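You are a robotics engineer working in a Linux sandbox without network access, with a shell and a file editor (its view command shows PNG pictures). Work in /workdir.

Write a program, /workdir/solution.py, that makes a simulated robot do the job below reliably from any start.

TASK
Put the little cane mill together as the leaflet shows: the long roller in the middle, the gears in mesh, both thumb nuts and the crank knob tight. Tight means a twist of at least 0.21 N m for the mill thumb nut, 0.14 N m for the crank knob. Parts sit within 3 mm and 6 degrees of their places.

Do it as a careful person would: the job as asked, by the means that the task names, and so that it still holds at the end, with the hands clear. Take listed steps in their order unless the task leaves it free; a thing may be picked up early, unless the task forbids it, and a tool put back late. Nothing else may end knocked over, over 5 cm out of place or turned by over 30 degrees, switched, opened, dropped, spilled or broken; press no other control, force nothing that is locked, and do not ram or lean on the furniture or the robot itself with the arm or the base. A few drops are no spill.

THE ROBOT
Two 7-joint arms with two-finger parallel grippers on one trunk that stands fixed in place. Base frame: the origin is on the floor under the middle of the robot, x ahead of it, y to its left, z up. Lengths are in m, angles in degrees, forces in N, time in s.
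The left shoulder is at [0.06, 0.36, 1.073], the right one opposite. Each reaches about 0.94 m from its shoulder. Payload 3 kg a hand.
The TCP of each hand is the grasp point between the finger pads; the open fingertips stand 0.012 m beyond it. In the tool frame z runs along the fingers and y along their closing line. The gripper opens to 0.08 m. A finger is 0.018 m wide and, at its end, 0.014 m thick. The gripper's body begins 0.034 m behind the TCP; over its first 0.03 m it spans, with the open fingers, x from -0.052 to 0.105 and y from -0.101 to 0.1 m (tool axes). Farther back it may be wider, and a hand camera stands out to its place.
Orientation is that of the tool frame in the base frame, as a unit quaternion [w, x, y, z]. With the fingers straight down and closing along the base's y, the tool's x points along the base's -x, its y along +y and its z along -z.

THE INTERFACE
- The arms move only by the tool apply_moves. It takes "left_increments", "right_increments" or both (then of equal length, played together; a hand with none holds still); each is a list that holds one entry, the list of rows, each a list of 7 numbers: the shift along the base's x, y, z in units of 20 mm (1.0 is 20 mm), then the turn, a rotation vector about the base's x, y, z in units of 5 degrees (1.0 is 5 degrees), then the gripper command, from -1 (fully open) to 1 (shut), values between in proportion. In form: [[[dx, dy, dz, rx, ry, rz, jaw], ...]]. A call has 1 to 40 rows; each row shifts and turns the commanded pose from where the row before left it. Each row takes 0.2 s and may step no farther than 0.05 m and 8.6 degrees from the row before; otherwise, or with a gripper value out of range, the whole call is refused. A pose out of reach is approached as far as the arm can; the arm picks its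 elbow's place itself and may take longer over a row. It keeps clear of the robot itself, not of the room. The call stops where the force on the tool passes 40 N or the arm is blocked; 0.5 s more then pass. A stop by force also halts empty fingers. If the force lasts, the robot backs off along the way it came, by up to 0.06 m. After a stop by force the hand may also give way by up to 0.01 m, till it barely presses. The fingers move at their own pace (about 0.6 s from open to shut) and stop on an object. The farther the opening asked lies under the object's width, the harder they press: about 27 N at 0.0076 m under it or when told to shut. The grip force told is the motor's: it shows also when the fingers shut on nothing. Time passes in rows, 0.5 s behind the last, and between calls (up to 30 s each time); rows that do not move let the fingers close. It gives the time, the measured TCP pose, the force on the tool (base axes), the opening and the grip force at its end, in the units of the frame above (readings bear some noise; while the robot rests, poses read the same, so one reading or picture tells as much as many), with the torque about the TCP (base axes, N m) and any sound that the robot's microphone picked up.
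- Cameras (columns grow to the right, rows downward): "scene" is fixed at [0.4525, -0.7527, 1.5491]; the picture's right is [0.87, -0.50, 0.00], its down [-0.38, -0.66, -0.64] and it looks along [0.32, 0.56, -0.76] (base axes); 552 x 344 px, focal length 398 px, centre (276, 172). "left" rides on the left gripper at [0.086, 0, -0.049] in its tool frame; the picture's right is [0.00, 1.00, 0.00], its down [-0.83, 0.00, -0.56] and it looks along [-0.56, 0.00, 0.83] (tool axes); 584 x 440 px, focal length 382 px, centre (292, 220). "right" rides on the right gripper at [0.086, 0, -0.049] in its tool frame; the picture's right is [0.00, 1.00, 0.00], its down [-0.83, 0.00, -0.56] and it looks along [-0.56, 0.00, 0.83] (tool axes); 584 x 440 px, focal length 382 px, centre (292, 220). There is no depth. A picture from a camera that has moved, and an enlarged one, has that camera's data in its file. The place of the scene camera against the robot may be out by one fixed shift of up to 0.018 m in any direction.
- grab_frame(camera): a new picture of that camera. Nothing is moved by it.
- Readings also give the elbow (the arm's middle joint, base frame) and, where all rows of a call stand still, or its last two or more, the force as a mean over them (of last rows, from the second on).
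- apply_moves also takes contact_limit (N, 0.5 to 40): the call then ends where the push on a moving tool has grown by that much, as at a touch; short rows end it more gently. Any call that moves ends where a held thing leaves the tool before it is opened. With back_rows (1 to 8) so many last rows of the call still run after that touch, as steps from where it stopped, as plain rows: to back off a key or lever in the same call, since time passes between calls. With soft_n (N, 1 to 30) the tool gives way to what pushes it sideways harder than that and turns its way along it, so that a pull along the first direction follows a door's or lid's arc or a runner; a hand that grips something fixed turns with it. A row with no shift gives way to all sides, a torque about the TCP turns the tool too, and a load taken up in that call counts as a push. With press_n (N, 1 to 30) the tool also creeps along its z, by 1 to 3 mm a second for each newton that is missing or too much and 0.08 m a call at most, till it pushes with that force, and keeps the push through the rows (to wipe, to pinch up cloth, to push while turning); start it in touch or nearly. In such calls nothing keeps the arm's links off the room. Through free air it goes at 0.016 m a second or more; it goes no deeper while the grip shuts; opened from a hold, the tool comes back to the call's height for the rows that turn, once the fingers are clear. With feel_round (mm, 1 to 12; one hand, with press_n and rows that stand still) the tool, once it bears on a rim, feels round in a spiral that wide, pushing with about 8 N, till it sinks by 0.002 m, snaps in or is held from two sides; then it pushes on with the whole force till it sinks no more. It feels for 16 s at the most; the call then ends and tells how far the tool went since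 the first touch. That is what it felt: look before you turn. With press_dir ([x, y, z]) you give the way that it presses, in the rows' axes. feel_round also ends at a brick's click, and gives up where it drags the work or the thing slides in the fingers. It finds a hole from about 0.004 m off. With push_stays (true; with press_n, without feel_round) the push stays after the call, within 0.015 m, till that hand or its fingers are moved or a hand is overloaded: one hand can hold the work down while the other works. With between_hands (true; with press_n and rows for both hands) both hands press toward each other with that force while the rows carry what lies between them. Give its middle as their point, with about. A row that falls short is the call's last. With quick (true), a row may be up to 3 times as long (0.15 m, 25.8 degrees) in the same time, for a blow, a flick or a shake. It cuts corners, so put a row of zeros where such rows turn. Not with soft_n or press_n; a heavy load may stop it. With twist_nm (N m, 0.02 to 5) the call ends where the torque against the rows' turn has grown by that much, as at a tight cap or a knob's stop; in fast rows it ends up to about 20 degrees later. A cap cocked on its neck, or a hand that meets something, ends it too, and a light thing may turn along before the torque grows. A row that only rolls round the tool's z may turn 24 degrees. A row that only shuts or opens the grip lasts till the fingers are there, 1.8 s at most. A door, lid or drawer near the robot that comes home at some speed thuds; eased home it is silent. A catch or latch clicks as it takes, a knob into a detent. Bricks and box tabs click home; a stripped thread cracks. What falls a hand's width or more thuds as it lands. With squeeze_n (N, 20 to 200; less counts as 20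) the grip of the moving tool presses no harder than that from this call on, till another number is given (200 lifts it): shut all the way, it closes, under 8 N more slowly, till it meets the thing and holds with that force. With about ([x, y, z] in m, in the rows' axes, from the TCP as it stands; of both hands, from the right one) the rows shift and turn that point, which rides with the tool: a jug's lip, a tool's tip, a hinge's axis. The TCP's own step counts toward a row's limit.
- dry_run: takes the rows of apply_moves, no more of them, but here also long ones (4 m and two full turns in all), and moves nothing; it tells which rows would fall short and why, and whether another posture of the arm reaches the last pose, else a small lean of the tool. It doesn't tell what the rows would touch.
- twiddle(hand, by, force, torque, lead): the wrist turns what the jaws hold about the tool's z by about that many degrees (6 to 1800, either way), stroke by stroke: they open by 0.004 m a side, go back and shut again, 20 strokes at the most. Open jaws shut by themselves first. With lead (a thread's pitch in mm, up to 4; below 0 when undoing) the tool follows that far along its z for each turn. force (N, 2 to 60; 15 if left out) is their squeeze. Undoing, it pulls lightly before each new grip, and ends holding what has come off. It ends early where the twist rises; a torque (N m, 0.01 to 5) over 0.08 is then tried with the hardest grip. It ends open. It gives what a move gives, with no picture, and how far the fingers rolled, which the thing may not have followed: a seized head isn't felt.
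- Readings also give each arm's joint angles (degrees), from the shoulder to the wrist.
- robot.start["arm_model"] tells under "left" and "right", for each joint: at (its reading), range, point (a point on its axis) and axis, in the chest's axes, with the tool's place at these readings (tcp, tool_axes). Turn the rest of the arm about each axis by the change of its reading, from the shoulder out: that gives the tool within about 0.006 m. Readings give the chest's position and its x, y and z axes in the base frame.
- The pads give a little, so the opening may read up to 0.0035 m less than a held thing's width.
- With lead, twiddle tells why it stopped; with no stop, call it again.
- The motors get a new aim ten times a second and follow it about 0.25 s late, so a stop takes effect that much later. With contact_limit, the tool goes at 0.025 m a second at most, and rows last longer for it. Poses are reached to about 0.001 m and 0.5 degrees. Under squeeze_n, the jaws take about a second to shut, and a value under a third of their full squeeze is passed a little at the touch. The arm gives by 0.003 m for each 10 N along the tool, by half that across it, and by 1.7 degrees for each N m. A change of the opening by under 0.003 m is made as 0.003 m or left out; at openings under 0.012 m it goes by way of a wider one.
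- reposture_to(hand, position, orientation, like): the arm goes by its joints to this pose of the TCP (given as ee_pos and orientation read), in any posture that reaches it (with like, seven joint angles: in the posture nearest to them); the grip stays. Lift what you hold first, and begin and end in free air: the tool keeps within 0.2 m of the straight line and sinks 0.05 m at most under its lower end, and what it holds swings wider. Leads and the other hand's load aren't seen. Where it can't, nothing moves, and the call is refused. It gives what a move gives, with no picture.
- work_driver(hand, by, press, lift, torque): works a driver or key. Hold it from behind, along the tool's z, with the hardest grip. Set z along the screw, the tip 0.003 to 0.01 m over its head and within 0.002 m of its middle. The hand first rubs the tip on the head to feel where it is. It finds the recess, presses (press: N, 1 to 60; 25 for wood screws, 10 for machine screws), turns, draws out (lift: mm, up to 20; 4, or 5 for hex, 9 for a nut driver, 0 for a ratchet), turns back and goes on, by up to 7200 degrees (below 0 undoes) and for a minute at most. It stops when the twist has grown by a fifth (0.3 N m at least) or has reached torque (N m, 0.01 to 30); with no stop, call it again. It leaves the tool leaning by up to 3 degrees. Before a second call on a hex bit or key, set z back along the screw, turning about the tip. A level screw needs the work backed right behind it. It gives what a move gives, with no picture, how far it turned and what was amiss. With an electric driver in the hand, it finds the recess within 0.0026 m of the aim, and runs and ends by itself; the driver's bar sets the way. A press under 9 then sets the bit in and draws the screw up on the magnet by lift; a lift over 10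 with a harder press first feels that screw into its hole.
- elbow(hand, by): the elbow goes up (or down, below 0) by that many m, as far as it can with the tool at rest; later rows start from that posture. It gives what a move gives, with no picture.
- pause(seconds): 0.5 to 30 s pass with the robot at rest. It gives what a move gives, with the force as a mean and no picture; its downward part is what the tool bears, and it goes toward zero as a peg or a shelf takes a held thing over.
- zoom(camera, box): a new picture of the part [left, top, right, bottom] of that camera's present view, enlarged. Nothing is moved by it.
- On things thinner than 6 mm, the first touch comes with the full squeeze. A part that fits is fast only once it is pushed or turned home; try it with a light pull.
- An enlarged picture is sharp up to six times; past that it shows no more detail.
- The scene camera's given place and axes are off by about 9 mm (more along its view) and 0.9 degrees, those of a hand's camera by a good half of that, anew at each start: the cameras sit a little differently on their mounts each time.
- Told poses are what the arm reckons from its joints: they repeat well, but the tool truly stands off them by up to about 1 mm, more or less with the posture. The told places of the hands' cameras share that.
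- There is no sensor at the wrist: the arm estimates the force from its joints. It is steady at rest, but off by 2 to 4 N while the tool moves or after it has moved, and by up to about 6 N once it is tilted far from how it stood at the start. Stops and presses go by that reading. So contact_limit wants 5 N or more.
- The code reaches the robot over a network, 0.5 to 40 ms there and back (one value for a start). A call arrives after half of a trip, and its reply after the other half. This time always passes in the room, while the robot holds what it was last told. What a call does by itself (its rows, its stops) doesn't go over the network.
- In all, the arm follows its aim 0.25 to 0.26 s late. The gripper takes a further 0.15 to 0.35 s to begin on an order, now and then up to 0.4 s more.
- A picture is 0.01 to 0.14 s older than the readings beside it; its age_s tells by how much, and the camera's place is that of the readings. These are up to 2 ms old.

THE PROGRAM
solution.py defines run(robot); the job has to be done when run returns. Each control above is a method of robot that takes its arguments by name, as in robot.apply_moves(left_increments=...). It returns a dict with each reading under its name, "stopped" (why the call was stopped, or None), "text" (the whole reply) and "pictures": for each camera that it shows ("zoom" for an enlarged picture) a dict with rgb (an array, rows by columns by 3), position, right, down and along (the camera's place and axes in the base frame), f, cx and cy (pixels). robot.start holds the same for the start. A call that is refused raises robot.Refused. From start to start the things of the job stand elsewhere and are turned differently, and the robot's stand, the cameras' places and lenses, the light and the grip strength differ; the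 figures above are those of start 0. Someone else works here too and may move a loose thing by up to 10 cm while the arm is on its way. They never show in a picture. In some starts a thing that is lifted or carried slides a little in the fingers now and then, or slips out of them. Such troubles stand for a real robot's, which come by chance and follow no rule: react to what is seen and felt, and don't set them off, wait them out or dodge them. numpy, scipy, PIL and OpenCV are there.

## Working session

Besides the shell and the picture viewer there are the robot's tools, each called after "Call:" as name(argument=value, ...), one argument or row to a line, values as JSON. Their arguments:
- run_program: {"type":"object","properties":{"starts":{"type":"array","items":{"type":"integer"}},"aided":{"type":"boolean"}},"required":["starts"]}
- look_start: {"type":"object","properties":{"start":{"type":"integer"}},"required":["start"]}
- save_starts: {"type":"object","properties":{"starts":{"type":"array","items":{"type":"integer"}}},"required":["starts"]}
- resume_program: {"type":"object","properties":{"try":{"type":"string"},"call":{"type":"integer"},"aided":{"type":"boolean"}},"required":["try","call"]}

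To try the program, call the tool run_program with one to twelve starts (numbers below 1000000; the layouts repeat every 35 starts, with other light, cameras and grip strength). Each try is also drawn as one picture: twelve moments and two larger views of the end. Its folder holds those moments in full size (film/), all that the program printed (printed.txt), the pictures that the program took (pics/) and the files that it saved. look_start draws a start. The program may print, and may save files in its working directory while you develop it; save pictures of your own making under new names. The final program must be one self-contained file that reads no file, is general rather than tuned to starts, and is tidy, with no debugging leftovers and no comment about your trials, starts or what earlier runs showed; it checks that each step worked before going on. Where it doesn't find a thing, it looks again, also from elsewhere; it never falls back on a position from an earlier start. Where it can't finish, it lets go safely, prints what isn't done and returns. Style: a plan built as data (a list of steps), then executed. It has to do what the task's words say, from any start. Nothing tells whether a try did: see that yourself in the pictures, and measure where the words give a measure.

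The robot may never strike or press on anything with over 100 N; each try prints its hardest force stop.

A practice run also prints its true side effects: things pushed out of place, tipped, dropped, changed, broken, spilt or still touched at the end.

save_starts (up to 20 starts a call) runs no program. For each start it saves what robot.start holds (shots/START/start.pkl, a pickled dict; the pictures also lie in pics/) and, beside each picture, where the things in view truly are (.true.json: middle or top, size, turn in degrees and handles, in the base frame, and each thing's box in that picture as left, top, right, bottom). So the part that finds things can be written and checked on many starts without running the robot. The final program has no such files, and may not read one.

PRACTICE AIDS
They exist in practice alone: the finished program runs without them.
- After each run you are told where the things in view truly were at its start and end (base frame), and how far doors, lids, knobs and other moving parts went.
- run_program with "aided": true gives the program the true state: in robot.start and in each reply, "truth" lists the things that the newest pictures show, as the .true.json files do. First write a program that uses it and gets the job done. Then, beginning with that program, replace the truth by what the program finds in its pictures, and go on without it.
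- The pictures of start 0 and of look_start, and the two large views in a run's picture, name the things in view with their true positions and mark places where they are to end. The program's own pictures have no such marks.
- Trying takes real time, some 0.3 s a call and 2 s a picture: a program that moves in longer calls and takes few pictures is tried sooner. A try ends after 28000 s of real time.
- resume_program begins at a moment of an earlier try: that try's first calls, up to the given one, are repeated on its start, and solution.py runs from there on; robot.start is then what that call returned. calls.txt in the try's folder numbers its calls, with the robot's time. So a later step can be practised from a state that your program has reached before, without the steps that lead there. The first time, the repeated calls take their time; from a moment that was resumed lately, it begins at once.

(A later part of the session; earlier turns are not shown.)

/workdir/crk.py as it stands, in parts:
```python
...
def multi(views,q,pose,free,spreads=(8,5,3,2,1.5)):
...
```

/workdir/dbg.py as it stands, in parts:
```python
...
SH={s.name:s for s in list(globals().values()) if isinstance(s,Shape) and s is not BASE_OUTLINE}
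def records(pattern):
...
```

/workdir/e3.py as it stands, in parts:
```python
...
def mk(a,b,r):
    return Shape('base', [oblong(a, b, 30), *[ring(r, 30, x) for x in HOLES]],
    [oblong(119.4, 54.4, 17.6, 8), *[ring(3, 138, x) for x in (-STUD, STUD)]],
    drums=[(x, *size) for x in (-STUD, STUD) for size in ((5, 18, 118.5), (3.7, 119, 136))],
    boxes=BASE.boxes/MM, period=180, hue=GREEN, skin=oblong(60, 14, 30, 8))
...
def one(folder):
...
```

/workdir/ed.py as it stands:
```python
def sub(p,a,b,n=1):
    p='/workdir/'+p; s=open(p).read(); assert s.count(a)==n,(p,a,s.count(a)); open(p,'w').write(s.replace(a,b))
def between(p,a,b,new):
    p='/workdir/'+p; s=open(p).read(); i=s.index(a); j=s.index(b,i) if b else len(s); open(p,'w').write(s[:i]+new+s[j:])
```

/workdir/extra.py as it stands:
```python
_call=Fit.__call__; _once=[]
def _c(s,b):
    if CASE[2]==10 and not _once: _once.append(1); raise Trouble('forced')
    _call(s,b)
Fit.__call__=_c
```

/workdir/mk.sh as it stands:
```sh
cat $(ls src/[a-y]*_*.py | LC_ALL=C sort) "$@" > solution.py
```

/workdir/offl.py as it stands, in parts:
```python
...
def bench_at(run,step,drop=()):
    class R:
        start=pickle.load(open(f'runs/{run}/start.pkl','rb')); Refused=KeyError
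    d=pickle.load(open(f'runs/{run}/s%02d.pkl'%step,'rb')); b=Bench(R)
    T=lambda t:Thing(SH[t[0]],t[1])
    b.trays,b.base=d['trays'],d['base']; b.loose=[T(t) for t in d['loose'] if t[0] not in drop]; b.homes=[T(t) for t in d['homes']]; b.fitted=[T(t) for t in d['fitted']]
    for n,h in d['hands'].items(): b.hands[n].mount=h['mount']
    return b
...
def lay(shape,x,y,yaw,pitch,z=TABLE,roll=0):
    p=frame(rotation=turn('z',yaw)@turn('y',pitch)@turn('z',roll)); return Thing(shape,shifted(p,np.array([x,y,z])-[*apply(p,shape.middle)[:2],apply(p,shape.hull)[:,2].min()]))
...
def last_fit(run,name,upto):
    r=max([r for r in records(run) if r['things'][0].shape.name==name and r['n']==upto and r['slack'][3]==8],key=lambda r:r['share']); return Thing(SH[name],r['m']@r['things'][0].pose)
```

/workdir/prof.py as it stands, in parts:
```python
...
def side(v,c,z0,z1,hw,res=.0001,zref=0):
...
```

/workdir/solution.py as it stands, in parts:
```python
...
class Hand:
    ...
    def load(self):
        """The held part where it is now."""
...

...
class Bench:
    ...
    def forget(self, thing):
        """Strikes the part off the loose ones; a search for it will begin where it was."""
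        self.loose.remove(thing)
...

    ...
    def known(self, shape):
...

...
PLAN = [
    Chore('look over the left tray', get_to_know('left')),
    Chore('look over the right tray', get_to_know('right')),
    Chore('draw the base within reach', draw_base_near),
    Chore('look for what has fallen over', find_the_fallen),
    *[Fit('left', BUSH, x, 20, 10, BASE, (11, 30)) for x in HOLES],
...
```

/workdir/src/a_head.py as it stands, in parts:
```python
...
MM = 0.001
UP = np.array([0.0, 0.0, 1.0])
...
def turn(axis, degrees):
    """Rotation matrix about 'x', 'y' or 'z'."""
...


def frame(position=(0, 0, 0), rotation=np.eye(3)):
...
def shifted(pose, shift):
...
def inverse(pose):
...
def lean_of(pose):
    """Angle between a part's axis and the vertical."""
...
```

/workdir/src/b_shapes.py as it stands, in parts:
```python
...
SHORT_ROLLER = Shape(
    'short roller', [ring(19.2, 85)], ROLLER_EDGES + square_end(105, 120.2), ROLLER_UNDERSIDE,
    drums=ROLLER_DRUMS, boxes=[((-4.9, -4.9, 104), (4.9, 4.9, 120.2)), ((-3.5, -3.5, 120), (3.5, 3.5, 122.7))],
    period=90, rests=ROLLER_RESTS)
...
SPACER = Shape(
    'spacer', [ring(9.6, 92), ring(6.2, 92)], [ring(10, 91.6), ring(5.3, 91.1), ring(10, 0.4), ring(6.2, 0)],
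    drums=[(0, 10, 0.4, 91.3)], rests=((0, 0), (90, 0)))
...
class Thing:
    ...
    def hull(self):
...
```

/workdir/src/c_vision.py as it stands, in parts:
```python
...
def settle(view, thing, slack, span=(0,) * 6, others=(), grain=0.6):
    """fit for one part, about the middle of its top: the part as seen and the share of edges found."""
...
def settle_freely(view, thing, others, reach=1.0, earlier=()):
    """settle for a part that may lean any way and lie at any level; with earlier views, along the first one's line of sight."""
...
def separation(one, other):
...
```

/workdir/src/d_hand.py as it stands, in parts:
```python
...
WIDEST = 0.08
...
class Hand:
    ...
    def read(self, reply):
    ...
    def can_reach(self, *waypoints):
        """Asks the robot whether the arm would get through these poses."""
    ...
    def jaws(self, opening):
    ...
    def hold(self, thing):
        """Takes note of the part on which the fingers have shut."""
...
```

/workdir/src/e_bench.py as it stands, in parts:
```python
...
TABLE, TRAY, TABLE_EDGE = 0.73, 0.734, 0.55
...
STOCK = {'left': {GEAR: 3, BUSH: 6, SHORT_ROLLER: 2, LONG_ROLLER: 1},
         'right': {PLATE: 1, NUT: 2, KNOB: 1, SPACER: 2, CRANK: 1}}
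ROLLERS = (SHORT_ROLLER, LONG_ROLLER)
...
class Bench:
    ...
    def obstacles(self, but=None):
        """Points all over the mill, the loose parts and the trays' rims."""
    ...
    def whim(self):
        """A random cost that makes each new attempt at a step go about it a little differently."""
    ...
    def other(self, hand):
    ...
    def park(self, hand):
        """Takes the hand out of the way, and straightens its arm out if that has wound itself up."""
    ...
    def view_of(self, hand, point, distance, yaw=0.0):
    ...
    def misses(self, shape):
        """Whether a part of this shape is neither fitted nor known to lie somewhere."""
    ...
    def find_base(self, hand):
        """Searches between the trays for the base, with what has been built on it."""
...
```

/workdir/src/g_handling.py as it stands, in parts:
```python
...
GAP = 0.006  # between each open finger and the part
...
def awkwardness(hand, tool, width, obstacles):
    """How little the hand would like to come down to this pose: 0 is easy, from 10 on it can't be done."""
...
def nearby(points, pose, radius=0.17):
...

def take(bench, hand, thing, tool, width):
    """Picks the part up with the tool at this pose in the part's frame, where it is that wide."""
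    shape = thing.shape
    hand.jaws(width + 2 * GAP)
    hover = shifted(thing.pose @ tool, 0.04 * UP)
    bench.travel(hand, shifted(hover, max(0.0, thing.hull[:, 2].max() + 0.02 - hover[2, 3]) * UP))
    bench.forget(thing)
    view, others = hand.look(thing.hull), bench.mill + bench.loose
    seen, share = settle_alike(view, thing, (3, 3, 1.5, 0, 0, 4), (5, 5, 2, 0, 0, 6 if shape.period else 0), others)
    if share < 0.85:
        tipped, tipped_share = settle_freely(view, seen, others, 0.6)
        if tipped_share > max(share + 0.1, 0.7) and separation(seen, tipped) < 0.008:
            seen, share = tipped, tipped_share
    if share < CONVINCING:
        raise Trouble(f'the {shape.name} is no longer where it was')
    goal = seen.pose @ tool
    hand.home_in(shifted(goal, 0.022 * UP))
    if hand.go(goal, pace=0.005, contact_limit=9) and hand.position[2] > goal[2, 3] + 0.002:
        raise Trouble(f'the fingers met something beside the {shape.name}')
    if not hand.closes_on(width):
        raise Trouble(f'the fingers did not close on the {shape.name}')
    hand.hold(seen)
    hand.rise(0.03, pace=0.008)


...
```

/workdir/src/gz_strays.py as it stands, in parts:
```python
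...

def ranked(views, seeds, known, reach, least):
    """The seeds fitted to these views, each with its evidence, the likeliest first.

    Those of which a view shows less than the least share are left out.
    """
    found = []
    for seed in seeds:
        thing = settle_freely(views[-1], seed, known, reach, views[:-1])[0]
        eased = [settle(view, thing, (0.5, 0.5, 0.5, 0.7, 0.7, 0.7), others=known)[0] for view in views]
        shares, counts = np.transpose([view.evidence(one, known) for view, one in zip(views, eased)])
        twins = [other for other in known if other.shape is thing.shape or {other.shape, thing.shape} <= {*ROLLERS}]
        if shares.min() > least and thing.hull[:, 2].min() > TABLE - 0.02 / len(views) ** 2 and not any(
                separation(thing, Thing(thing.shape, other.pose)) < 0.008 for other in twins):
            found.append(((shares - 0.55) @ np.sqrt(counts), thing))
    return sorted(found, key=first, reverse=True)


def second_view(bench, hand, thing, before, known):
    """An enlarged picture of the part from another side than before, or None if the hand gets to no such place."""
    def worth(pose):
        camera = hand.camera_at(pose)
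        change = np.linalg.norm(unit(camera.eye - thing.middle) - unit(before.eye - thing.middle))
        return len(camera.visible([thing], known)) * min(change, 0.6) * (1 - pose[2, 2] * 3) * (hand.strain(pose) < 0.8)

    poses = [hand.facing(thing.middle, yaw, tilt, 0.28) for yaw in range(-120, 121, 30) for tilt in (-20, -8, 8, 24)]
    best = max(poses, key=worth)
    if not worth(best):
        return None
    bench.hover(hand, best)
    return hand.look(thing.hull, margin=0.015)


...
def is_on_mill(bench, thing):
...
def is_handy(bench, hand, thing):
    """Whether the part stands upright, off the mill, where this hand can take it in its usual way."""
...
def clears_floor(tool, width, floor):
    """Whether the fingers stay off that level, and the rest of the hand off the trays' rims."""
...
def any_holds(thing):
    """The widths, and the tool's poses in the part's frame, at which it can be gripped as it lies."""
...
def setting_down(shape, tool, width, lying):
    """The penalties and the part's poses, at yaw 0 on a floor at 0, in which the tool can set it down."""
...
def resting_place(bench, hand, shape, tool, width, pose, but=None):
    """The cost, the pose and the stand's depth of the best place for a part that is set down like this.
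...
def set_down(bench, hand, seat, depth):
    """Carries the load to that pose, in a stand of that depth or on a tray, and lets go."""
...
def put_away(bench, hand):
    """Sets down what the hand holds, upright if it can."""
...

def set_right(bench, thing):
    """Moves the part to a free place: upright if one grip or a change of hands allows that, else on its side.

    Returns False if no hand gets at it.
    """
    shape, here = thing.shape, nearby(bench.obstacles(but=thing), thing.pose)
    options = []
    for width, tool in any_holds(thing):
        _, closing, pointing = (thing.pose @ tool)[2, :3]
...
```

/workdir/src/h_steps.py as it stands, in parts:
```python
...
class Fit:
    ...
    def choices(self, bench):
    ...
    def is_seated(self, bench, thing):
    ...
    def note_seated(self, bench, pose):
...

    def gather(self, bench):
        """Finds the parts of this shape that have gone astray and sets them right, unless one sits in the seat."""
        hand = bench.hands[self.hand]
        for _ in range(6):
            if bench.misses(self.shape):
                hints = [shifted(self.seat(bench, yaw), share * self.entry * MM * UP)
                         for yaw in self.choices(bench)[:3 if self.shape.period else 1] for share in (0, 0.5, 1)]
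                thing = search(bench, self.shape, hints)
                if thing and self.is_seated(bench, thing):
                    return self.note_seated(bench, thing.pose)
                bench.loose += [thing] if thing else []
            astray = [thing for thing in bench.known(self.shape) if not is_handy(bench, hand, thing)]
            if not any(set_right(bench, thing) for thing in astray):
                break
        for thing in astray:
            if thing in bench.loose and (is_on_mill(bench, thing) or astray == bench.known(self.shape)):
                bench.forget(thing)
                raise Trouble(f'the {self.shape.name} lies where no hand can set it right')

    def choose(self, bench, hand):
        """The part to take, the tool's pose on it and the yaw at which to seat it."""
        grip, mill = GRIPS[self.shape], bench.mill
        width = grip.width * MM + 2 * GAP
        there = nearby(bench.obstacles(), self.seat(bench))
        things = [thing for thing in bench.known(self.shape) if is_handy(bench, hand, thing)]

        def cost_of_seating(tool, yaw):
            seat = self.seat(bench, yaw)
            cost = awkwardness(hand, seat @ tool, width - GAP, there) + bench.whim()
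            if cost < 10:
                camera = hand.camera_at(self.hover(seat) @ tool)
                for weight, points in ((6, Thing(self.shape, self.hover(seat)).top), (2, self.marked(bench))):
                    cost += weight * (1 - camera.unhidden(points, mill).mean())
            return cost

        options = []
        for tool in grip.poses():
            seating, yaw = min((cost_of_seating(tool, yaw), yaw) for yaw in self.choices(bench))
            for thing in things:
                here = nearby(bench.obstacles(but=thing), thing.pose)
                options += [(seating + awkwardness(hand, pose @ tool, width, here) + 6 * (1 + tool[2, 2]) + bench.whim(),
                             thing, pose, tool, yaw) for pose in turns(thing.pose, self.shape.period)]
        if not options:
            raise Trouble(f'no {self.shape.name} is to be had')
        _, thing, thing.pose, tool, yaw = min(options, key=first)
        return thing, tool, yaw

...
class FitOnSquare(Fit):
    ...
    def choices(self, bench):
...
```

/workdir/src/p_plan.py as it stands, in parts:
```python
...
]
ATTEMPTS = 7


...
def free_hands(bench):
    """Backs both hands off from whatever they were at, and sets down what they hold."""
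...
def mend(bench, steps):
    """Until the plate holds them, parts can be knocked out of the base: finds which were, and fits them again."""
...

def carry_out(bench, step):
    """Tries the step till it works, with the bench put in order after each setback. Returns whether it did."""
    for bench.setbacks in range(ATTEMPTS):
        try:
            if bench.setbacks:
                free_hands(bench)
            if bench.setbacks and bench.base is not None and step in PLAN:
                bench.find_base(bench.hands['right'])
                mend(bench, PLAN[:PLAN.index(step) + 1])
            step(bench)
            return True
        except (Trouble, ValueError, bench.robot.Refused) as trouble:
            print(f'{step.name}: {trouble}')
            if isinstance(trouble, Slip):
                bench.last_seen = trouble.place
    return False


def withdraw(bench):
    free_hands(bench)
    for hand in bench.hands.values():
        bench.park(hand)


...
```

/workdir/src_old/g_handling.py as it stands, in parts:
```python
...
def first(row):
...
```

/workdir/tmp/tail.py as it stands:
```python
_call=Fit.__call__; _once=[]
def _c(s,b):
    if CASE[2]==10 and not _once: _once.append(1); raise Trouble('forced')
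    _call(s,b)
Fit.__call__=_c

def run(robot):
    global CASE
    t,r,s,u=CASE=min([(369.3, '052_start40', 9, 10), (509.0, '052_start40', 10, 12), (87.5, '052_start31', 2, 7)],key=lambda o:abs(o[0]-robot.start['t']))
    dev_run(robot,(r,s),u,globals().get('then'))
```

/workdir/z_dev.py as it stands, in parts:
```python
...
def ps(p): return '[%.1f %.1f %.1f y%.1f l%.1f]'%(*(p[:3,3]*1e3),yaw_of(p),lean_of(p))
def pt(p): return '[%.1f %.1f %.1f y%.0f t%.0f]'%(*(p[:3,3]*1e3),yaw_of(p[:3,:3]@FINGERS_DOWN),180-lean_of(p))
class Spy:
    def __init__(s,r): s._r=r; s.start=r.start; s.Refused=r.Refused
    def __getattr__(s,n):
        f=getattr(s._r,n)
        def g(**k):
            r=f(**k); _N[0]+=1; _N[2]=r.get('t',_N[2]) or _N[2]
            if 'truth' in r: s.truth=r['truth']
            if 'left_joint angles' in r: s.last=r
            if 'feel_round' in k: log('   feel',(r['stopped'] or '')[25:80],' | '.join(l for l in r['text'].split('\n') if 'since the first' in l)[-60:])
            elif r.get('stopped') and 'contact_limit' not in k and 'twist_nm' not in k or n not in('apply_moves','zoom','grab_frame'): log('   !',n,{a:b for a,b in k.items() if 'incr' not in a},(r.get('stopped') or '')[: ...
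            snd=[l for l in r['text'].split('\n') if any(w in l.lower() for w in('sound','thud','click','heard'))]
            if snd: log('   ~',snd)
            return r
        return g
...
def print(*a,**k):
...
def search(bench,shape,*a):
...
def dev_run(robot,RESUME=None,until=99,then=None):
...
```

Call:
resume_program(
  try="052_start31",
  call=88,
)

```text
start 31: the program ran to its end; ended at 278 s after 122 calls; force stops 0; side effects: none; picture: runs/056_start31/film.png
truly, at the start (base frame, m): cane mill base middle [0.768, 0.063, 0.799], turned 179.0 degrees; mill bush middle [0.763, 0.444, 0.743], turned -85.0 degrees; mill bush middle [0.703, 0.439, 0.743], turned -85.0 degrees; short mill roller middle [0.843, 0.452, 0.797], turned -85.0 degrees; mill gear middle [0.634, 0.432, 0.741], turned -85.0 degrees; mill bush middle [0.797, 0.371, 0.743], turned 119.0 degrees; mill bush middle [0.747, 0.324, 0.743], turned -46.0 degrees; long mill roller middle [0.858, 0.282, 0.81], turned -85.0 degrees; mill gear middle [0.641, 0.348, 0.741], turned -85.0 degrees; mill bush middle [0.779, 0.275, 0.743], turned -85.0 degrees; mill bush middle [0.719, 0.27, 0.743], turned -85.0 degrees; short mill roller middle [0.851, 0.367, 0.797], turned -85.0 degrees; mill gear middle [0.649, 0.263, 0.741], turned -85.0 degrees; mill spacer middle [0.883, -0.24, 0.78], turned -80.0 degrees; mill spacer middle [0.893, -0.299, 0.78], turned -80.0 degrees; mill top plate middle [0.75, -0.218, 0.747], turned -80.0 degrees
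truly, at the end (base frame, m): cane mill base middle [0.688, 0.067, 0.799], turned 136.0 degrees; mill bush middle [0.763, 0.444, 0.743], turned -85.0 degrees; mill bush middle [0.652, 0.089, 0.759], turned -126.0 degrees; short mill roller middle [0.843, 0.452, 0.797], turned -85.0 degrees; mill gear middle [0.634, 0.432, 0.741], turned -85.0 degrees; mill bush middle [0.797, 0.371, 0.743], turned 119.0 degrees; mill bush middle [0.747, 0.324, 0.743], turned -46.0 degrees; long mill roller middle [0.858, 0.282, 0.81], turned -85.0 degrees; mill gear middle [0.641, 0.348, 0.741], turned -85.0 degrees; mill bush middle [0.682, 0.06, 0.759], turned -104.0 degrees; mill bush middle [0.713, 0.031, 0.759], turned -119.0 degrees; short mill roller middle [0.851, 0.367, 0.797], turned -85.0 degrees; mill gear middle [0.649, 0.263, 0.741], turned -85.0 degrees; mill spacer middle [0.883, -0.24, 0.78], turned -80.0 degrees; mill spacer middle [0.893, -0.299, 0.78], turned -80.0 degrees; mill top plate middle [0.75, -0.218, 0.747], turned -80.0 degrees
```

```bash
cd /workdir; for r in 054_start40 055_start40 056_start31; do echo == $r; grep -E "STEP|TROUBLE|found|set down|lower|short of|review| ! |FAILED|END|in hand| tow |~" runs/$r/log.txt | cut -c1-135 | head -62; done
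```

```text
== 054_start40
 286    0.0 STEP 9 fit the long roller at +0 mm, 22 mm up real 115
 301  383.8    short of [861.4 64.2 889.4 y-0 t30] strain 0.46 from [861.5 64.1 859.7 y-0 t30] at [861.7 64.4 891.7 y-0 t30] [ 28.  59.
 301  383.8 TROUBLE fit the long roller at +0 mm, 22 mm up: the long roller has slid down in the fingers
 304  387.8    set down left from [861.4 63.6 949.6 y-0 t30] to [864.2 65.6 731.7 y-14.4 l0.0] [864.3 65.5 881.1 y-15 t30] 0.016
 309  392.8    in hand [37.1  0.1 62.1] w 5.1
 313  397.7    lower short 18.8 dxy [0.2 0.3] dF [ 0.7 -0.3  1.9] [865.4 65.9 907.8 y-14 t30]
 315  402.2    lower short 2.7 dxy [-1.5  0.3] dF [-0.3  1.2  2.7] [863.7 65.9 891.7 y-14 t30]
 346  474.4    found long roller [861.0 66.2 734.9 y-10.3 l0.0] real 195
 368  504.1    in hand [16.9 -0.3 34.2] w 9.5
 372  510.8    lower short 0.5 dxy [ 0.4 -0.6] dF [-1.4  0.3  2.7] [667.8 -124.0 874.5 y-42 t24]
 375  513.4 END real 215
== 055_start40
 363    0.0 STEP 10 fit the spacer at -100 mm, 18 mm up real 36
 363    0.0 TROUBLE fit the spacer at -100 mm, 18 mm up: forced
 437  779.3    found long roller [859.8 64.5 736.9 y84.5 l0.0] real 325
 458  814.1    in hand [20.  -0.3 33.3] w 9.5
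 462  820.6    lower short 0.8 dxy [0.5 0.2] dF [-0.7  0.8  2.8] [667.1 -122.8 875.3 y-42 t30]
 488  852.9    in hand [ 0.9 -0.1  2.2] w 19.4
 492  863.9    lower short 1.9 dxy [-0.8 -0.7] dF [-2.3 -1.2  3.3] [601.6 -197.6 842.2 y34 t20]
 495  867.4 STEP 11 fit the spacer at +100 mm, 18 mm up real 367
 513  887.9    ! apply_moves {} stopped in row 4 (right hand): the held thing left the tool; the commanded  
 513  887.9 TROUBLE fit the spacer at +100 mm, 18 mm up: the spacer slipped out of the fingers
 545  938.7    found spacer [847.8 -621.3 738.8 y67.9 l79.4] real 409
 545  938.7 TROUBLE fit the spacer at +100 mm, 18 mm up: the spacer lies where no hand can set it right
 556  958.2    ! reposture_to {'hand': 'right', 'position': [0.48, -0.46, 1.05], 'orientation': [0.0, 0.0, 1.0, 0.0], 'like': [4.4, 9.8
 588 1006.2    found spacer [847.7 -621.4 738.6 y56.7 l79.5] real 453
 588 1006.2 TROUBLE fit the spacer at +100 mm, 18 mm up: the spacer lies where no hand can set it right
 649 1109.3    found spacer [847.3 -621.3 739.3 y-11.3 l79.9] real 527
 649 1109.3 TROUBLE fit the spacer at +100 mm, 18 mm up: the spacer lies where no hand can set it right
 715 1219.1    found spacer [847.3 -621.4 739.6 y-13.2 l80.1] real 600
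 715 1219.1 TROUBLE fit the spacer at +100 mm, 18 mm up: the spacer lies where no hand can set it right
 776 1322.7    found spacer [847.3 -621.5 739.1 y80.9 l79.9] real 675
 776 1322.7 TROUBLE fit the spacer at +100 mm, 18 mm up: the spacer lies where no hand can set it right
 829 1408.0    found spacer [879.0 -536.4 755.5 y18.8 l99.7] real 732
 829 1408.0 TROUBLE fit the spacer at +100 mm, 18 mm up: the spacer lies where no hand can set it right
 829 1408.0 FAILED
 829 1408.0 END real 733
== 056_start31
  88    0.0 STEP 2 draw the base within reach real 1
  93   99.6    tow [768.1 55.3 729.9 y178.7 l0.0] short 125.5 room 48.0 (1, array([-85.,  85.,   0.]))
 108  126.2    tow [693.4 87.9 730.0 y151.8 l0.0] short 43.3 room 20.0 (-1, array([-30., -52.,   0.]))
 126  161.9    tow [682.9 61.0 729.8 y136.3 l0.0] short -2.8 room 16.8 None
 126  161.9 STEP 3 look for what has fallen over real 31
 126  161.9 STEP 4 fit the bush at -42 mm, 20 mm up real 31
 149  199.3    in hand [ 2.3 -0.1  7.5] w 24.8
 153  205.4    lower short -0.3 dxy [ 0.4 -0.5] dF [-2.5 -0.8  1. ] [712.6 31.2 774.5 y-44 t20]
 156  208.0 STEP 5 fit the bush at +0 mm, 20 mm up real 52
 177  234.9    in hand [ 3.  -0.2  7.7] w 24.8
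 179  239.7    lower short -0.1 dxy [ 0.2 -0.4] dF [-0.9 -1.1 -0.1] [682.1 60.1 775.0 y-28 t20]
 182  242.3 STEP 6 fit the bush at +42 mm, 20 mm up real 70
 203  269.1    in hand [-0.5 -0.1  5.7] w 25.1
 207  275.1    lower short 0.4 dxy [ 0.1 -0.3] dF [0.9 1.3 1.4] [651.2 89.3 772.6 y-29 t0]
 210  277.5 END real 89
```

```bash
cd /workdir && cat > e4.py <<'E'
from ed import *
G='src/g_handling.py'
sub(G,'''def take(bench, hand, thing, tool, width):
    """Picks the part up with the tool at this pose in the part's frame, where it is that wide."""
    shape = thing.shape
    hand.jaws(width + 2 * GAP)
    hover = shifted(thing.pose @ tool, 0.04 * UP)
''','''def swivelled(tool, swivel):
    return frame(tool[:3, 3], turn('z', swivel) @ tool[:3, :3])


def opening_for(width, swivel):
    angle = np.radians(abs(swivel))
    return min(WIDEST, (width + 0.03 * np.sin(angle)) / np.cos(angle) + 2 * GAP)


def take(bench, hand, thing, tool, width, swivel=0):
    """Picks the part up with the tool at this pose in the part's frame, where it is that wide.

    With a swivel the hand comes down turned by so many degrees, and the closing fingers turn the part to suit.
    """
    shape = thing.shape
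    hand.jaws(opening_for(width, swivel))
    hover = shifted(swivelled(thing.pose @ tool, swivel), 0.04 * UP)
''')
sub(G,"    goal = seen.pose @ tool\n","    goal = swivelled(seen.pose @ tool, swivel)\n")
sub(G,"    hand.hold(seen)\n","    hand.hold(Thing(shape, hand.pose @ inverse(tool)) if swivel else seen)\n")
between('src/gz_strays.py','def set_right(',None,'''def ways_to_take(bench, thing, swivel):
    """The hands, widths and holds that get at the part, with the pose in which they would set it down, best first."""
    shape, options = thing.shape, []
    here = nearby(bench.obstacles(but=None if swivel else thing), thing.pose)
    for width, tool in any_holds(thing):
        goal, opening = swivelled(thing.pose @ tool, swivel), opening_for(width, swivel)
        _, closing, pointing = goal[2, :3]
        if not clears_floor(goal, opening, thing.hull[:, 2].min()):
            continue
        ways = [(0, None)] if lean_of(thing.pose) > 150 else sorted(setting_down(shape, tool, width, True), key=first)[:1]
        for (penalty, pose), hand in itertools.product(ways, bench.hands.values()):
            cost = awkwardness(hand, goal, opening, here) + bench.whim()
            if cost < 10:
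                options.append((cost + penalty + pointing + 2 * abs(closing) + (shape not in STOCK[hand.name]),
                                hand, width, tool, pose))
    return [option[1:] for option in sorted(options, key=first)]


def set_right(bench, thing):
    """Moves the part to a free place: upright if one grip or a change of hands allows that, else on its side.

    Returns False if no hand gets at it.
    """
    for swivel in (0, 20, -20, 35, -35, 50, -50):
        for hand, width, tool, pose in ways_to_take(bench, thing, swivel)[:40]:
            goal = swivelled(thing.pose @ tool, swivel)
            cost, seat, depth = (0, None, 0) if pose is None else resting_place(bench, hand, thing.shape, tool, width, pose, thing)
            if cost >= 10:
                continue
            bench.park(bench.other(hand))
            stops = [goal] if pose is None else [goal, seat @ tool]
            if hand.can_reach(*[shifted(stop, height * UP) for stop in stops for height in (0.12, 0, 0.12)]):
                take(bench, hand, thing, tool, width, swivel)
                if pose is None:
                    put_away(bench, hand)
                else:
                    set_down(bench, hand, seat, depth)
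                return True
    return False

''')
E
python3 e4.py; sed -i 's/^def take(bench,hand,thing,tool,width): print(. take.,hand.name,/def take(bench,hand,thing,tool,width,swivel=0): print(" take",swivel,hand.name,/' offl.py; cat > t.py <<'E'
exec(open('offl.py').read())
b=bench_at('055_start40',11,('spacer',))
t=last_fit('055_start40','spacer',545); print(ps(t.pose)); b.loose.append(t); t0=time.time(); print(set_right(b,t),time.time()-t0)
b=bench_at('052_start40',7,('spacer',))
for shape,y0 in ((SPACER,-.62),(SHORT_ROLLER,.38)):
  for x in (.86,.90,.94):
    for yaw in (0,45,90,135):
        b=bench_at('052_start40',7,(shape.name,)); t=lay(shape,x,y0,yaw,90); b.loose.append(t); t0=time.time()
        print(shape.name,x,yaw,end=' '); r=set_right(b,t); print('   ',r,'%.0f s'%(time.time()-t0)) if not r else 0
E
python3 t.py 2>&1 | cut -c1-120 | paste -sd' ' | sed 's/ spacer/\nspacer/g; s/ short roller/\nshort roller/g'
```

```text
[847.8 -621.3 738.8 y67.9 l79.4]  take -20 right [847.8 -621.3 738.8 y67.9 l79.4] tilt 23  set [590.3 -633.4 740.0 y48.9 l87.0] 0.0 True 2.749734878540039
spacer 0.86 0  take 0 right [814.2 -620.0 740.0 y0.0 l90.0] tilt 24  set [590.3 -633.4 740.0 y150.0 l90.0] 0.0
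spacer 0.86 45  take -35 right [827.6 -652.4 740.0 y45.0 l90.0] tilt 24  set [590.3 -633.4 740.0 y150.0 l90.0] 0.0
spacer 0.86 90  take 35 right [860.0 -665.8 740.0 y90.0 l90.0] tilt 36  set [590.3 -679.2 740.0 y30.0 l90.0] 0.0
spacer 0.86 135  take 0 right [892.4 -652.4 740.0 y135.0 l90.0] tilt 24  set [882.4 -529.0 733.2 y-46.9 l0.0] 0.04
spacer 0.9 0  take 0 right [854.2 -620.0 740.0 y0.0 l90.0] tilt 30  set [669.7 -633.4 740.0 y-114.9 l90.0] 0.0
spacer 0.9 45     False 2 s
spacer 0.9 90     False 2 s
spacer 0.9 135  take 0 right [932.4 -652.4 740.0 y135.0 l90.0] tilt 36  set [882.4 -529.0 733.2 y-31.9 l0.0] 0.04
spacer 0.94 0     False 2 s
spacer 0.94 45     False 2 s
spacer 0.94 90     False 2 s
spacer 0.94 135     False 2 s
short roller 0.86 0  take 0 left [798.1 380.0 750.0 y0.0 l90.0] tilt 6  set [668.1 369.3 750.0 y0.0 l90.0] 0.0
short roller 0.86 45  take 0 left [816.3 336.3 750.0 y45.0 l90.0] tilt 12  set [668.1 369.3 750.0 y0.0 l90.0] 0.0
short roller 0.86 90  take 0 left [860.0 318.1 750.0 y90.0 l90.0] tilt 33  set [861.8 151.6 733.6 y0.1 l0.0] 0.016
short roller 0.86 135  take 0 left [903.7 336.3 750.0 y135.0 l90.0] tilt 24  set [861.2 237.1 733.8 y46.3 l0.0] 0.016
short roller 0.9 0  take 0 left [838.2 380.0 750.0 y0.0 l90.0] tilt 24  set [668.1 369.3 750.0 y180.0 l90.0] 0.0
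short roller 0.9 45  take 0 left [856.3 336.3 750.0 y45.0 l90.0] tilt 23  set [668.1 369.3 749.9 y90.0 l90.0] 0.0
short roller 0.9 90  take -20 left [900.0 318.1 750.0 y90.0 l90.0] tilt 28  set [672.7 204.8 753.9 y60.0 l90.0] 0.0
short roller 0.9 135  take 0 left [943.7 336.3 750.0 y135.0 l90.0] tilt 24  set [861.2 237.1 733.8 y46.3 l0.0] 0.016
short roller 0.94 0  take 0 left [878.1 380.0 750.0 y0.0 l90.0] tilt 36  set [683.6 400.2 750.0 y-59.4 l90.0] 0.0
short roller 0.94 45  take 0 left [896.3 336.3 750.0 y45.0 l90.0] tilt 33  set [683.6 400.2 749.9 y-60.0 l90.0] 0.0
short roller 0.94 90     False 4 s
short roller 0.94 135  take 35 left [983.7 336.3 750.0 y135.0 l90.0] tilt 48  set [861.8 151.6 733.6 y-14.9 l0.0] 0.016
```

```bash
cd /workdir && cat > multi.sh <<'E'
# sh multi.sh RUN_startN:step:until[:call] ... : one dev build that resumes whichever of these its start time matches
python3 - "$@" <<'P'
import sys,re,pickle
opts=[]
for a in sys.argv[1:]:
    run,step,until,*call=a.split(':'); n=int(call[0]) if call else pickle.load(open(f'runs/{run}/s%02d.pkl'%int(step),'rb'))['n']
    t=float(re.search(r'^%d (\S+) s'%n,open(f'runs/{run}/calls.txt').read(),re.M).group(1))
    print(run,'call',n,t); opts.append((t,run,int(step),int(until),call and n))
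open('tmp/tail.py','w').write(open('extra.py').read()+f'''
_db=dev_bench
def dev_bench(robot,R):
    b,i=_db(robot,R)
    if CASE[4]:
        _N[0]=CASE[4]; gone=b.known(PLAN[i].shape) if isinstance(PLAN[i],Fit) else []
        for h in b.hands.values(): h.read(robot.start); h.aim=h.pose; h.opening=h.width
        for t in gone: b.forget(t)
    return b,i
def run(robot):
    global CASE
    CASE=min({opts},key=lambda o:abs(o[0]-robot.start['t']))
    dev_run(robot,CASE[1:3],CASE[3],globals().get('then'))
''')
P
sh mk.sh z_dev.py tmp/tail.py && python3 -c "import ast;ast.parse(open('solution.py').read())"
E
: > extra.py; sed -n '510,517p' runs/055_start40/calls.txt; sh multi.sh 055_start40:11:12:515 052_start32:9:10:409 052_start33:8:10:422
```

```text
510 884.2 s apply_moves
511 885.3 s apply_moves
512 886.6 s apply_moves
513 887.9 s apply_moves
514 888.6 s apply_moves
515 889.7 s apply_moves
516 890.7 s apply_moves
517 892.2 s apply_moves
055_start40 call 515 889.7
052_start32 call 409 588.8
052_start33 call 422 597.5
```

Call:
resume_program(
  try="055_start40",
  call=515,
)

```text
start 40: the program ran to its end; ended at 939 s after 22 calls; force stops 0; side effects: none; picture: runs/057_start40/film.png
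truly, at the start (base frame, m): cane mill base middle [0.821, -0.142, 0.799], turned -93.0 degrees; mill bush middle [0.78, 0.235, 0.743], turned -90.0 degrees; mill bush middle [0.72, 0.235, 0.743], turned -90.0 degrees; short mill roller middle [0.86, 0.235, 0.797], turned -90.0 degrees; mill gear middle [0.65, 0.235, 0.741], turned -90.0 degrees; mill bush middle [0.807, 0.163, 0.743], turned 14.0 degrees; mill bush middle [0.727, 0.173, 0.743], turned 33.0 degrees; long mill roller middle [0.86, 0.065, 0.81], turned -90.0 degrees; mill gear middle [0.65, 0.15, 0.741], turned -90.0 degrees; mill bush middle [0.781, 0.086, 0.743], turned -55.0 degrees; mill bush middle [0.72, 0.065, 0.743], turned -90.0 degrees; short mill roller middle [0.86, 0.15, 0.797], turned -90.0 degrees; mill gear middle [0.65, 0.065, 0.741], turned -90.0 degrees; mill spacer middle [0.878, -0.469, 0.78], turned -86.0 degrees; mill spacer middle [0.882, -0.529, 0.78], turned -86.0 degrees; mill top plate middle [0.749, -0.432, 0.747], turned -86.0 degrees
truly, at the end (base frame, m): cane mill base middle [0.66, -0.117, 0.799], turned -131.0 degrees; mill bush middle [0.695, -0.092, 0.759], turned -87.0 degrees; mill bush middle [0.72, 0.235, 0.743], turned -90.0 degrees; short mill roller middle [0.639, -0.154, 0.813], turned -147.0 degrees; mill gear middle [0.65, 0.235, 0.741], turned -90.0 degrees; mill bush middle [0.807, 0.163, 0.743], turned 14.0 degrees; mill bush middle [0.639, -0.154, 0.759], turned -25.0 degrees; long mill roller middle [0.666, -0.122, 0.826], turned -131.0 degrees; mill gear middle [0.65, 0.15, 0.741], turned -90.0 degrees; mill bush middle [0.781, 0.086, 0.743], turned -55.0 degrees; short mill roller middle [0.695, -0.092, 0.813], turned -117.0 degrees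; mill gear middle [0.65, 0.065, 0.741], turned -90.0 degrees; mill spacer middle [0.6, -0.198, 0.794], turned -43.0 degrees; mill spacer middle [0.733, -0.048, 0.794], turned -29.0 degrees; mill top plate middle [0.749, -0.432, 0.747], turned -86.0 degrees; mill crank middle [0.812, -0.365, 0.766], turned -86.0 degrees
```

Call:
resume_program(
  try="052_start32",
  call=409,
)

```text
start 32: the program ran to its end; ended at 10488 s after 2412 calls; force stops 0; side effects: none; picture: runs/058_start32/film.png
truly, at the start (base frame, m): cane mill base middle [0.773, -0.032, 0.799], turned -30.0 degrees; mill bush middle [0.767, 0.322, 0.743], turned -91.0 degrees; mill bush middle [0.707, 0.323, 0.743], turned -91.0 degrees; short mill roller middle [0.847, 0.322, 0.797], turned -91.0 degrees; mill gear middle [0.637, 0.324, 0.741], turned -91.0 degrees; mill bush middle [0.779, 0.25, 0.743], turned -66.0 degrees; mill bush middle [0.705, 0.258, 0.743], turned 81.0 degrees; long mill roller middle [0.845, 0.152, 0.81], turned -91.0 degrees; mill gear middle [0.636, 0.239, 0.741], turned -91.0 degrees; mill bush middle [0.786, 0.171, 0.743], turned -10.0 degrees; mill bush middle [0.705, 0.153, 0.743], turned -91.0 degrees; short mill roller middle [0.846, 0.237, 0.797], turned -91.0 degrees; mill gear middle [0.635, 0.154, 0.741], turned -91.0 degrees; mill spacer middle [0.865, -0.362, 0.78], turned -78.0 degrees; mill spacer middle [0.877, -0.421, 0.78], turned -78.0 degrees; mill top plate middle [0.732, -0.343, 0.747], turned -78.0 degrees
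truly, at the end (base frame, m): cane mill base middle [0.679, -0.059, 0.799], turned -8.0 degrees; mill bush middle [0.707, 0.323, 0.743], turned -91.0 degrees; mill gear middle [0.637, 0.324, 0.741], turned -91.0 degrees; mill spacer middle [0.865, -0.362, 0.78], turned -78.0 degrees; mill spacer middle [0.877, -0.421, 0.78], turned -78.0 degrees; mill top plate middle [0.732, -0.343, 0.747], turned -78.0 degrees; mill crank middle [0.785, -0.267, 0.766], turned -78.0 degrees; mill thumb nut middle [0.649, -0.36, 0.741], turned -78.0 degrees; crank knob middle [0.666, -0.443, 0.742], turned -78.0 degrees; mill roller tray middle [0.741, 0.238, 0.741], turned -91.0 degrees
```

```bash
cd /workdir; for r in 057_start40 058_start32; do echo == $r; grep -E "STEP|TROUBLE|found|set down|lower|short of|review| ! |FAILED|END|in hand|ranked 2|~" runs/$r/log.txt | grep -v reposture | cut -c1-135 | head -30; done; grep -E "ranked 1|review" runs/058_start32/log.txt | head -14 | cut -c1-150
```

```text
== 057_start40
 515    0.0 STEP 11 fit the spacer at +100 mm, 18 mm up real 106
 516  893.8    ~ ['heard: thud']
 537  938.6    ranked 2 2 -> [('[732.6 -46.6 749.1 y61.8 l0.2]', '6.8'), ('[732.6 -46.6 749.1 y59.0 l0.2]', '6.6')]
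 537  938.6    found spacer [732.6 -46.6 749.1 y61.8 l0.0] real 148
 537  938.6 END real 148
== 058_start32
 409    0.0 STEP 9 fit the long roller at +0 mm, 22 mm up real 180
 544 1184.9    found long roller None real 893
 544 1184.9 TROUBLE fit the long roller at +0 mm, 22 mm up: no long roller is to be had
 607 1362.7    ranked 2 1 -> [('[639.5 -45.1 754.8 y-16.8 l9.3]', '4.6')]
 730 1906.6    found long roller [639.5 -45.1 754.8 y-16.8 l9.3] real 1690
 732 1941.3    ! dry_run {}  every row is in reach
 743 1955.8    set down left from [621.2 -44.2 899.4 y-26 t10] to [848.0 150.8 733.9 y-165.9 l0.0] [846.5 150.8 852.2 y-166 t18] 0.016
 748 1964.5    in hand [-8.1  0.  32.5] w 9.6
 750 1967.8    lower short 18.3 dxy [0.6 0.3] dF [ 0.1 -0.4  1.2] [847.4 150.8 870.7 y-166 t16]
 752 1970.7    lower short 18.5 dxy [2.1 0.6] dF [-0.5 -0.3  2.3] [848.9 151.1 870.9 y-166 t16]
 754 1975.1    lower short 2.8 dxy [-0.8  0.2] dF [-1.1 -0.2  2.1] [846.0 150.7 855.2 y-166 t16]
 792 2108.0    ranked 2 3 -> [('[845.2 150.9 736.7 y13.9 l0.1]', '4.1')]
 803 2151.1    ranked 2 1 -> [('[844.6 151.1 736.7 y14.9 l0.2]', '3.0')]
 915 2614.2    found long roller [845.2 150.9 736.7 y13.9 l0.0] real 2495
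1062 3260.9    found short roller None real 3188
1111 3344.4    ranked 2 3 -> [('[637.9 -43.9 749.5 y178.0 l0.3]', '6.8'), ('[637.9 -43.9 749.5 y6.1 l0.3]', '6.7')]
1111 3344.4    found bush [637.9 -43.9 749.5 y178.0 l0.0] real 3264
1246 3929.9    found short roller None real 3958
1246 3929.9 TROUBLE fit the long roller at +0 mm, 22 mm up: no short roller is to be had
1417 4630.8    found short roller None real 4702
1569 5253.6    found short roller None real 5428
1569 5253.6 TROUBLE fit the long roller at +0 mm, 22 mm up: no short roller is to be had
1725 5917.0    found short roller None real 6135
1877 6520.1    found short roller None real 6846
1877 6520.1 TROUBLE fit the long roller at +0 mm, 22 mm up: no short roller is to be had
2044 7180.3    found short roller None real 7691
2186 7836.1    found short roller None real 8489
2186 7836.1 TROUBLE fit the long roller at +0 mm, 22 mm up: no short roller is to be had
2351 8523.2    found short roller None real 9277
2511 9223.6    found short roller None real 10041
 415  594.7    ranked 1 2 -> [('[1092.3 -34.2 744.7 y-27.5 l90.9]', '2.1'), ('[1088.9 -31.5 750.6 y-127.5 l88.6]', '1.8')]
 430  665.6    ranked 1 2 -> [('[1024.1 94.9 741.5 y-23.5 l32.4]', '2.2'), ('[1011.9 105.7 743.9 y-23.5 l34.6]', '-0.3')]
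 431  665.6    ranked 1 3 -> [('[1084.0 62.9 749.2 y141.3 l65.5]', '2.4'), ('[1063.2 94.2 762.6 y133.1 l63.3]', '2.1')]
 438  696.5    ranked 1 2 -> [('[1036.5 -153.7 736.4 y161.0 l59.2]', '1.1'), ('[1028.8 -131.2 740.0 y143.4 l56.8]', '-0.4')]
 439  696.5    ranked 1 2 -> [('[1079.4 122.2 753.3 y-2.6 l90.9]', '-0.1')]
 461  809.2    ranked 1 2 -> [('[1014.3 -246.0 750.2 y27.3 l89.1]', '3.1'), ('[1012.7 -245.0 752.4 y162.8 l89.9]', '2.4')]
 462  809.2    ranked 1 2 -> [('[1101.0 97.9 740.6 y-163.4 l62.9]', '2.2'), ('[1089.3 88.9 750.6 y174.9 l63.3]', '2.0')]
 499  967.2    ranked 1 2 -> [('[1088.9 -463.7 751.5 y179.3 l87.1]', '-0.0'), ('[1085.5 -461.4 749.6 y-106.4 l85.1]', '-0.2')]
 602 1324.7    ranked 1 3 -> [('[636.0 -37.3 752.0 y-11.2 l7.9]', '0.0')]
 639 1488.2    ranked 1 2 -> [('[1054.3 -77.9 755.0 y-141.0 l57.6]', '-0.5'), ('[1064.9 -79.9 765.4 y-152.5 l66.7]', '-0.7')]
 640 1488.2    ranked 1 3 -> [('[1005.3 -244.1 756.5 y-31.4 l90.5]', '2.3'), ('[985.0 -239.6 766.9 y-154.0 l92.4]', '-0.2')]
 661 1571.2    ranked 1 2 -> [('[1068.8 124.0 762.4 y-15.1 l90.6]', '-0.2')]
 709 1824.7    ranked 1 2 -> [('[821.5 585.1 767.5 y28.4 l100.8]', '1.2'), ('[821.5 585.1 767.5 y-6.4 l100.8]', '1.1')]
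 762 1985.9    ranked 1 2 -> [('[1103.6 -42.7 744.8 y-58.5 l89.1]', '3.2'), ('[1082.3 -25.4 756.3 y-79.6 l88.8]', '1.8')]
```

```bash
cd /workdir
cat > e4.py <<'E'
from ed import *
sub('z_dev.py',"            r=f(**k); _N[0]+=1;","            if _time.time()-_T0>LIMIT and n!='grab_frame': raise TimeoutError('real time')\n            r=f(**k); _N[0]+=1;")
sub('z_dev.py',"class Spy:","LIMIT=4800\nclass Spy:")
sub('multi.sh',"_db=dev_bench","LIMIT=900\n_db=dev_bench")
S='src/gz_strays.py'
between(S,'def ranked(','def second_view(','''class Lost(Trouble):
    """A part can't be found or can't be got at."""


def ranked(views, seeds, known, reach, least):
    """The seeds fitted to these views, each with its evidence, the likeliest first.

    Left out are those of which a view shows less than the least share, parts already known, and a roller
    that looks more like one of the other length.
    """
    def weigh(things):
        shares, counts = np.transpose([view.evidence(one, known) for view, one in zip(views, things)])
        return (shares - 0.55) @ np.sqrt(counts), shares.min()

    found = []
    for seed in seeds:
        thing = settle_freely(views[-1], seed, known, reach, views[:-1])[0]
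        eased = [settle(view, thing, (0.5, 0.5, 0.5, 0.7, 0.7, 0.7), others=known)[0] for view in views]
        kin = ROLLERS if thing.shape in ROLLERS else [thing.shape]
        evidence, share = weigh(eased)
        is_known = any(separation(thing, Thing(thing.shape, other.pose)) < 0.008 for other in known if other.shape in kin)
        is_other = len(views) > 1 and any(weigh([Thing(shape, one.pose) for one in eased])[0] > evidence + 0.3 for shape in kin)
        if share > least and thing.hull[:, 2].min() > TABLE - 0.02 / len(views) ** 2 and not is_known and not is_other:
            found.append((evidence, thing))
    return sorted(found, key=first, reverse=True)


''')
H='src/h_steps.py'
between(H,'    def gather(self','    def choose(','''    def gather(self, bench):
        """Finds the parts of this shape that have gone astray and sets them right, unless one sits in the seat."""
        hand, searching = bench.hands[self.hand], True
        for _ in range(6):
            if searching and bench.misses(self.shape):
                hints = [shifted(self.seat(bench, yaw), share * self.entry * MM * UP)
                         for yaw in self.choices(bench)[:3 if self.shape.period else 1] for share in (0, 0.5, 1)]
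                thing = search(bench, self.shape, hints)
                if thing and self.is_seated(bench, thing):
                    return self.note_seated(bench, thing.pose)
                searching = thing is not None
                bench.loose += [thing] if thing else []
            astray = [thing for thing in bench.known(self.shape) if not is_handy(bench, hand, thing)]
            if not any(set_right(bench, thing) for thing in astray):
                break
        if not bench.known(self.shape):
            raise Lost(f'no {self.shape.name} is to be found')
        for thing in astray:
            if thing in bench.loose and (is_on_mill(bench, thing) or astray == bench.known(self.shape)):
                bench.forget(thing)
                raise Lost(f'the {self.shape.name} lies where no hand can set it right')

''')
P='src/p_plan.py'
sub(P,"ATTEMPTS = 7\n","ATTEMPTS, LOSSES = 7, 3  # how often a step is tried, and how often with a part that is lost\n")
between(P,'def carry_out(','def withdraw(','''def carry_out(bench, step):
    """Tries the step till it works, with the bench put in order after each setback. Returns whether it did."""
    losses = 0
    for bench.setbacks in range(ATTEMPTS):
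        try:
            if bench.setbacks:
                free_hands(bench)
            if bench.setbacks and bench.base is not None and step in PLAN:
                bench.find_base(bench.hands['right'])
                mend(bench, PLAN[:PLAN.index(step) + 1])
            step(bench)
            return True
        except (Trouble, ValueError, bench.robot.Refused) as trouble:
            print(f'{step.name}: {trouble}')
            if isinstance(trouble, Slip):
                bench.last_seen = trouble.place
            losses += isinstance(trouble, Lost)
            if losses == LOSSES:
                break
    return False


''')
E
python3 e4.py; grep -n "def evidence" -A12 src/c_vision.py
cat > t.py <<'E'
exec(open('offl.py').read())
import multiprocessing
for run,call,name in (('058_start32',607,'long roller'),('058_start32',792,'long roller'),('052_start33',470,'short roller'),('052_start33',458,'short roller'),('052_start35',335,'long roller'),('052_start40',335,'long roller')):
    R=[r for r in records(run) if call-8<=r['n']<=call and r['things'][0].shape.name==name and r['slack'][3]==0.7]
    r2=[r for r in R if r['n']==call][:2]
    for r in r2:
        v=view_of(r); t=Thing(SH[name],r['m']@r['things'][0].pose)
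        print(run,call,name,[(s.name[0],np.round(v.evidence(Thing(s,t.pose),r['others']),2)) for s in ROLLERS])
E
timeout 500 python3 t.py
```

```text
119:    def evidence(self, thing, others):
120-        """The share of the part's edges that the picture has, and their number; edges that run alike count less."""
121-        edges = self.visible([thing], others)
122-        if len(edges) < max(15, 0.45 * len(self.visible([thing]))) or not self.coloured(thing):
123-            return 0.0, 0.0
124-        directions = doubled(self.trace(edges)[1])
125-        weights = 1 - directions @ directions.mean(0)
126-        return weights @ self.bears_out(edges) / max(weights.sum(), 0.35 * len(edges)), weights.sum()
127-
128-    def coloured(self, thing):
129-        """Whether the picture has the part's colour where the part would be."""
130-        if thing.shape.hue is None:
131-            return True
058_start32 607 long roller [('s', array([  0.67, 402.17])), ('l', array([  0.61, 433.81]))]
058_start32 607 long roller [('s', array([  0.76, 411.89])), ('l', array([  0.71, 403.77]))]
058_start32 792 long roller [('s', array([  0.73, 409.21])), ('l', array([  0.64, 452.35]))]
058_start32 792 long roller [('s', array([  0.89, 397.36])), ('l', array([  0.65, 430.76]))]
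052_start33 470 short roller [('s', array([  0.75, 329.99])), ('l', array([  0.82, 321.89]))]
052_start33 470 short roller [('s', array([  0.71, 331.27])), ('l', array([  0.76, 355.6 ]))]
052_start33 458 short roller [('s', array([  0.66, 275.59])), ('l', array([  0.6 , 313.02]))]
052_start33 458 short roller [('s', array([  0.68, 440.68])), ('l', array([  0.51, 473.44]))]
052_start35 335 long roller [('s', array([  0.64, 395.71])), ('l', array([  0.82, 427.22]))]
052_start35 335 long roller [('s', array([  0.68, 415.77])), ('l', array([  0.88, 443.93]))]
052_start40 335 long roller [('s', array([  0.74, 397.65])), ('l', array([  0.88, 430.63]))]
052_start40 335 long roller [('s', array([  0.71, 412.06])), ('l', array([  0.9 , 445.44]))]
```

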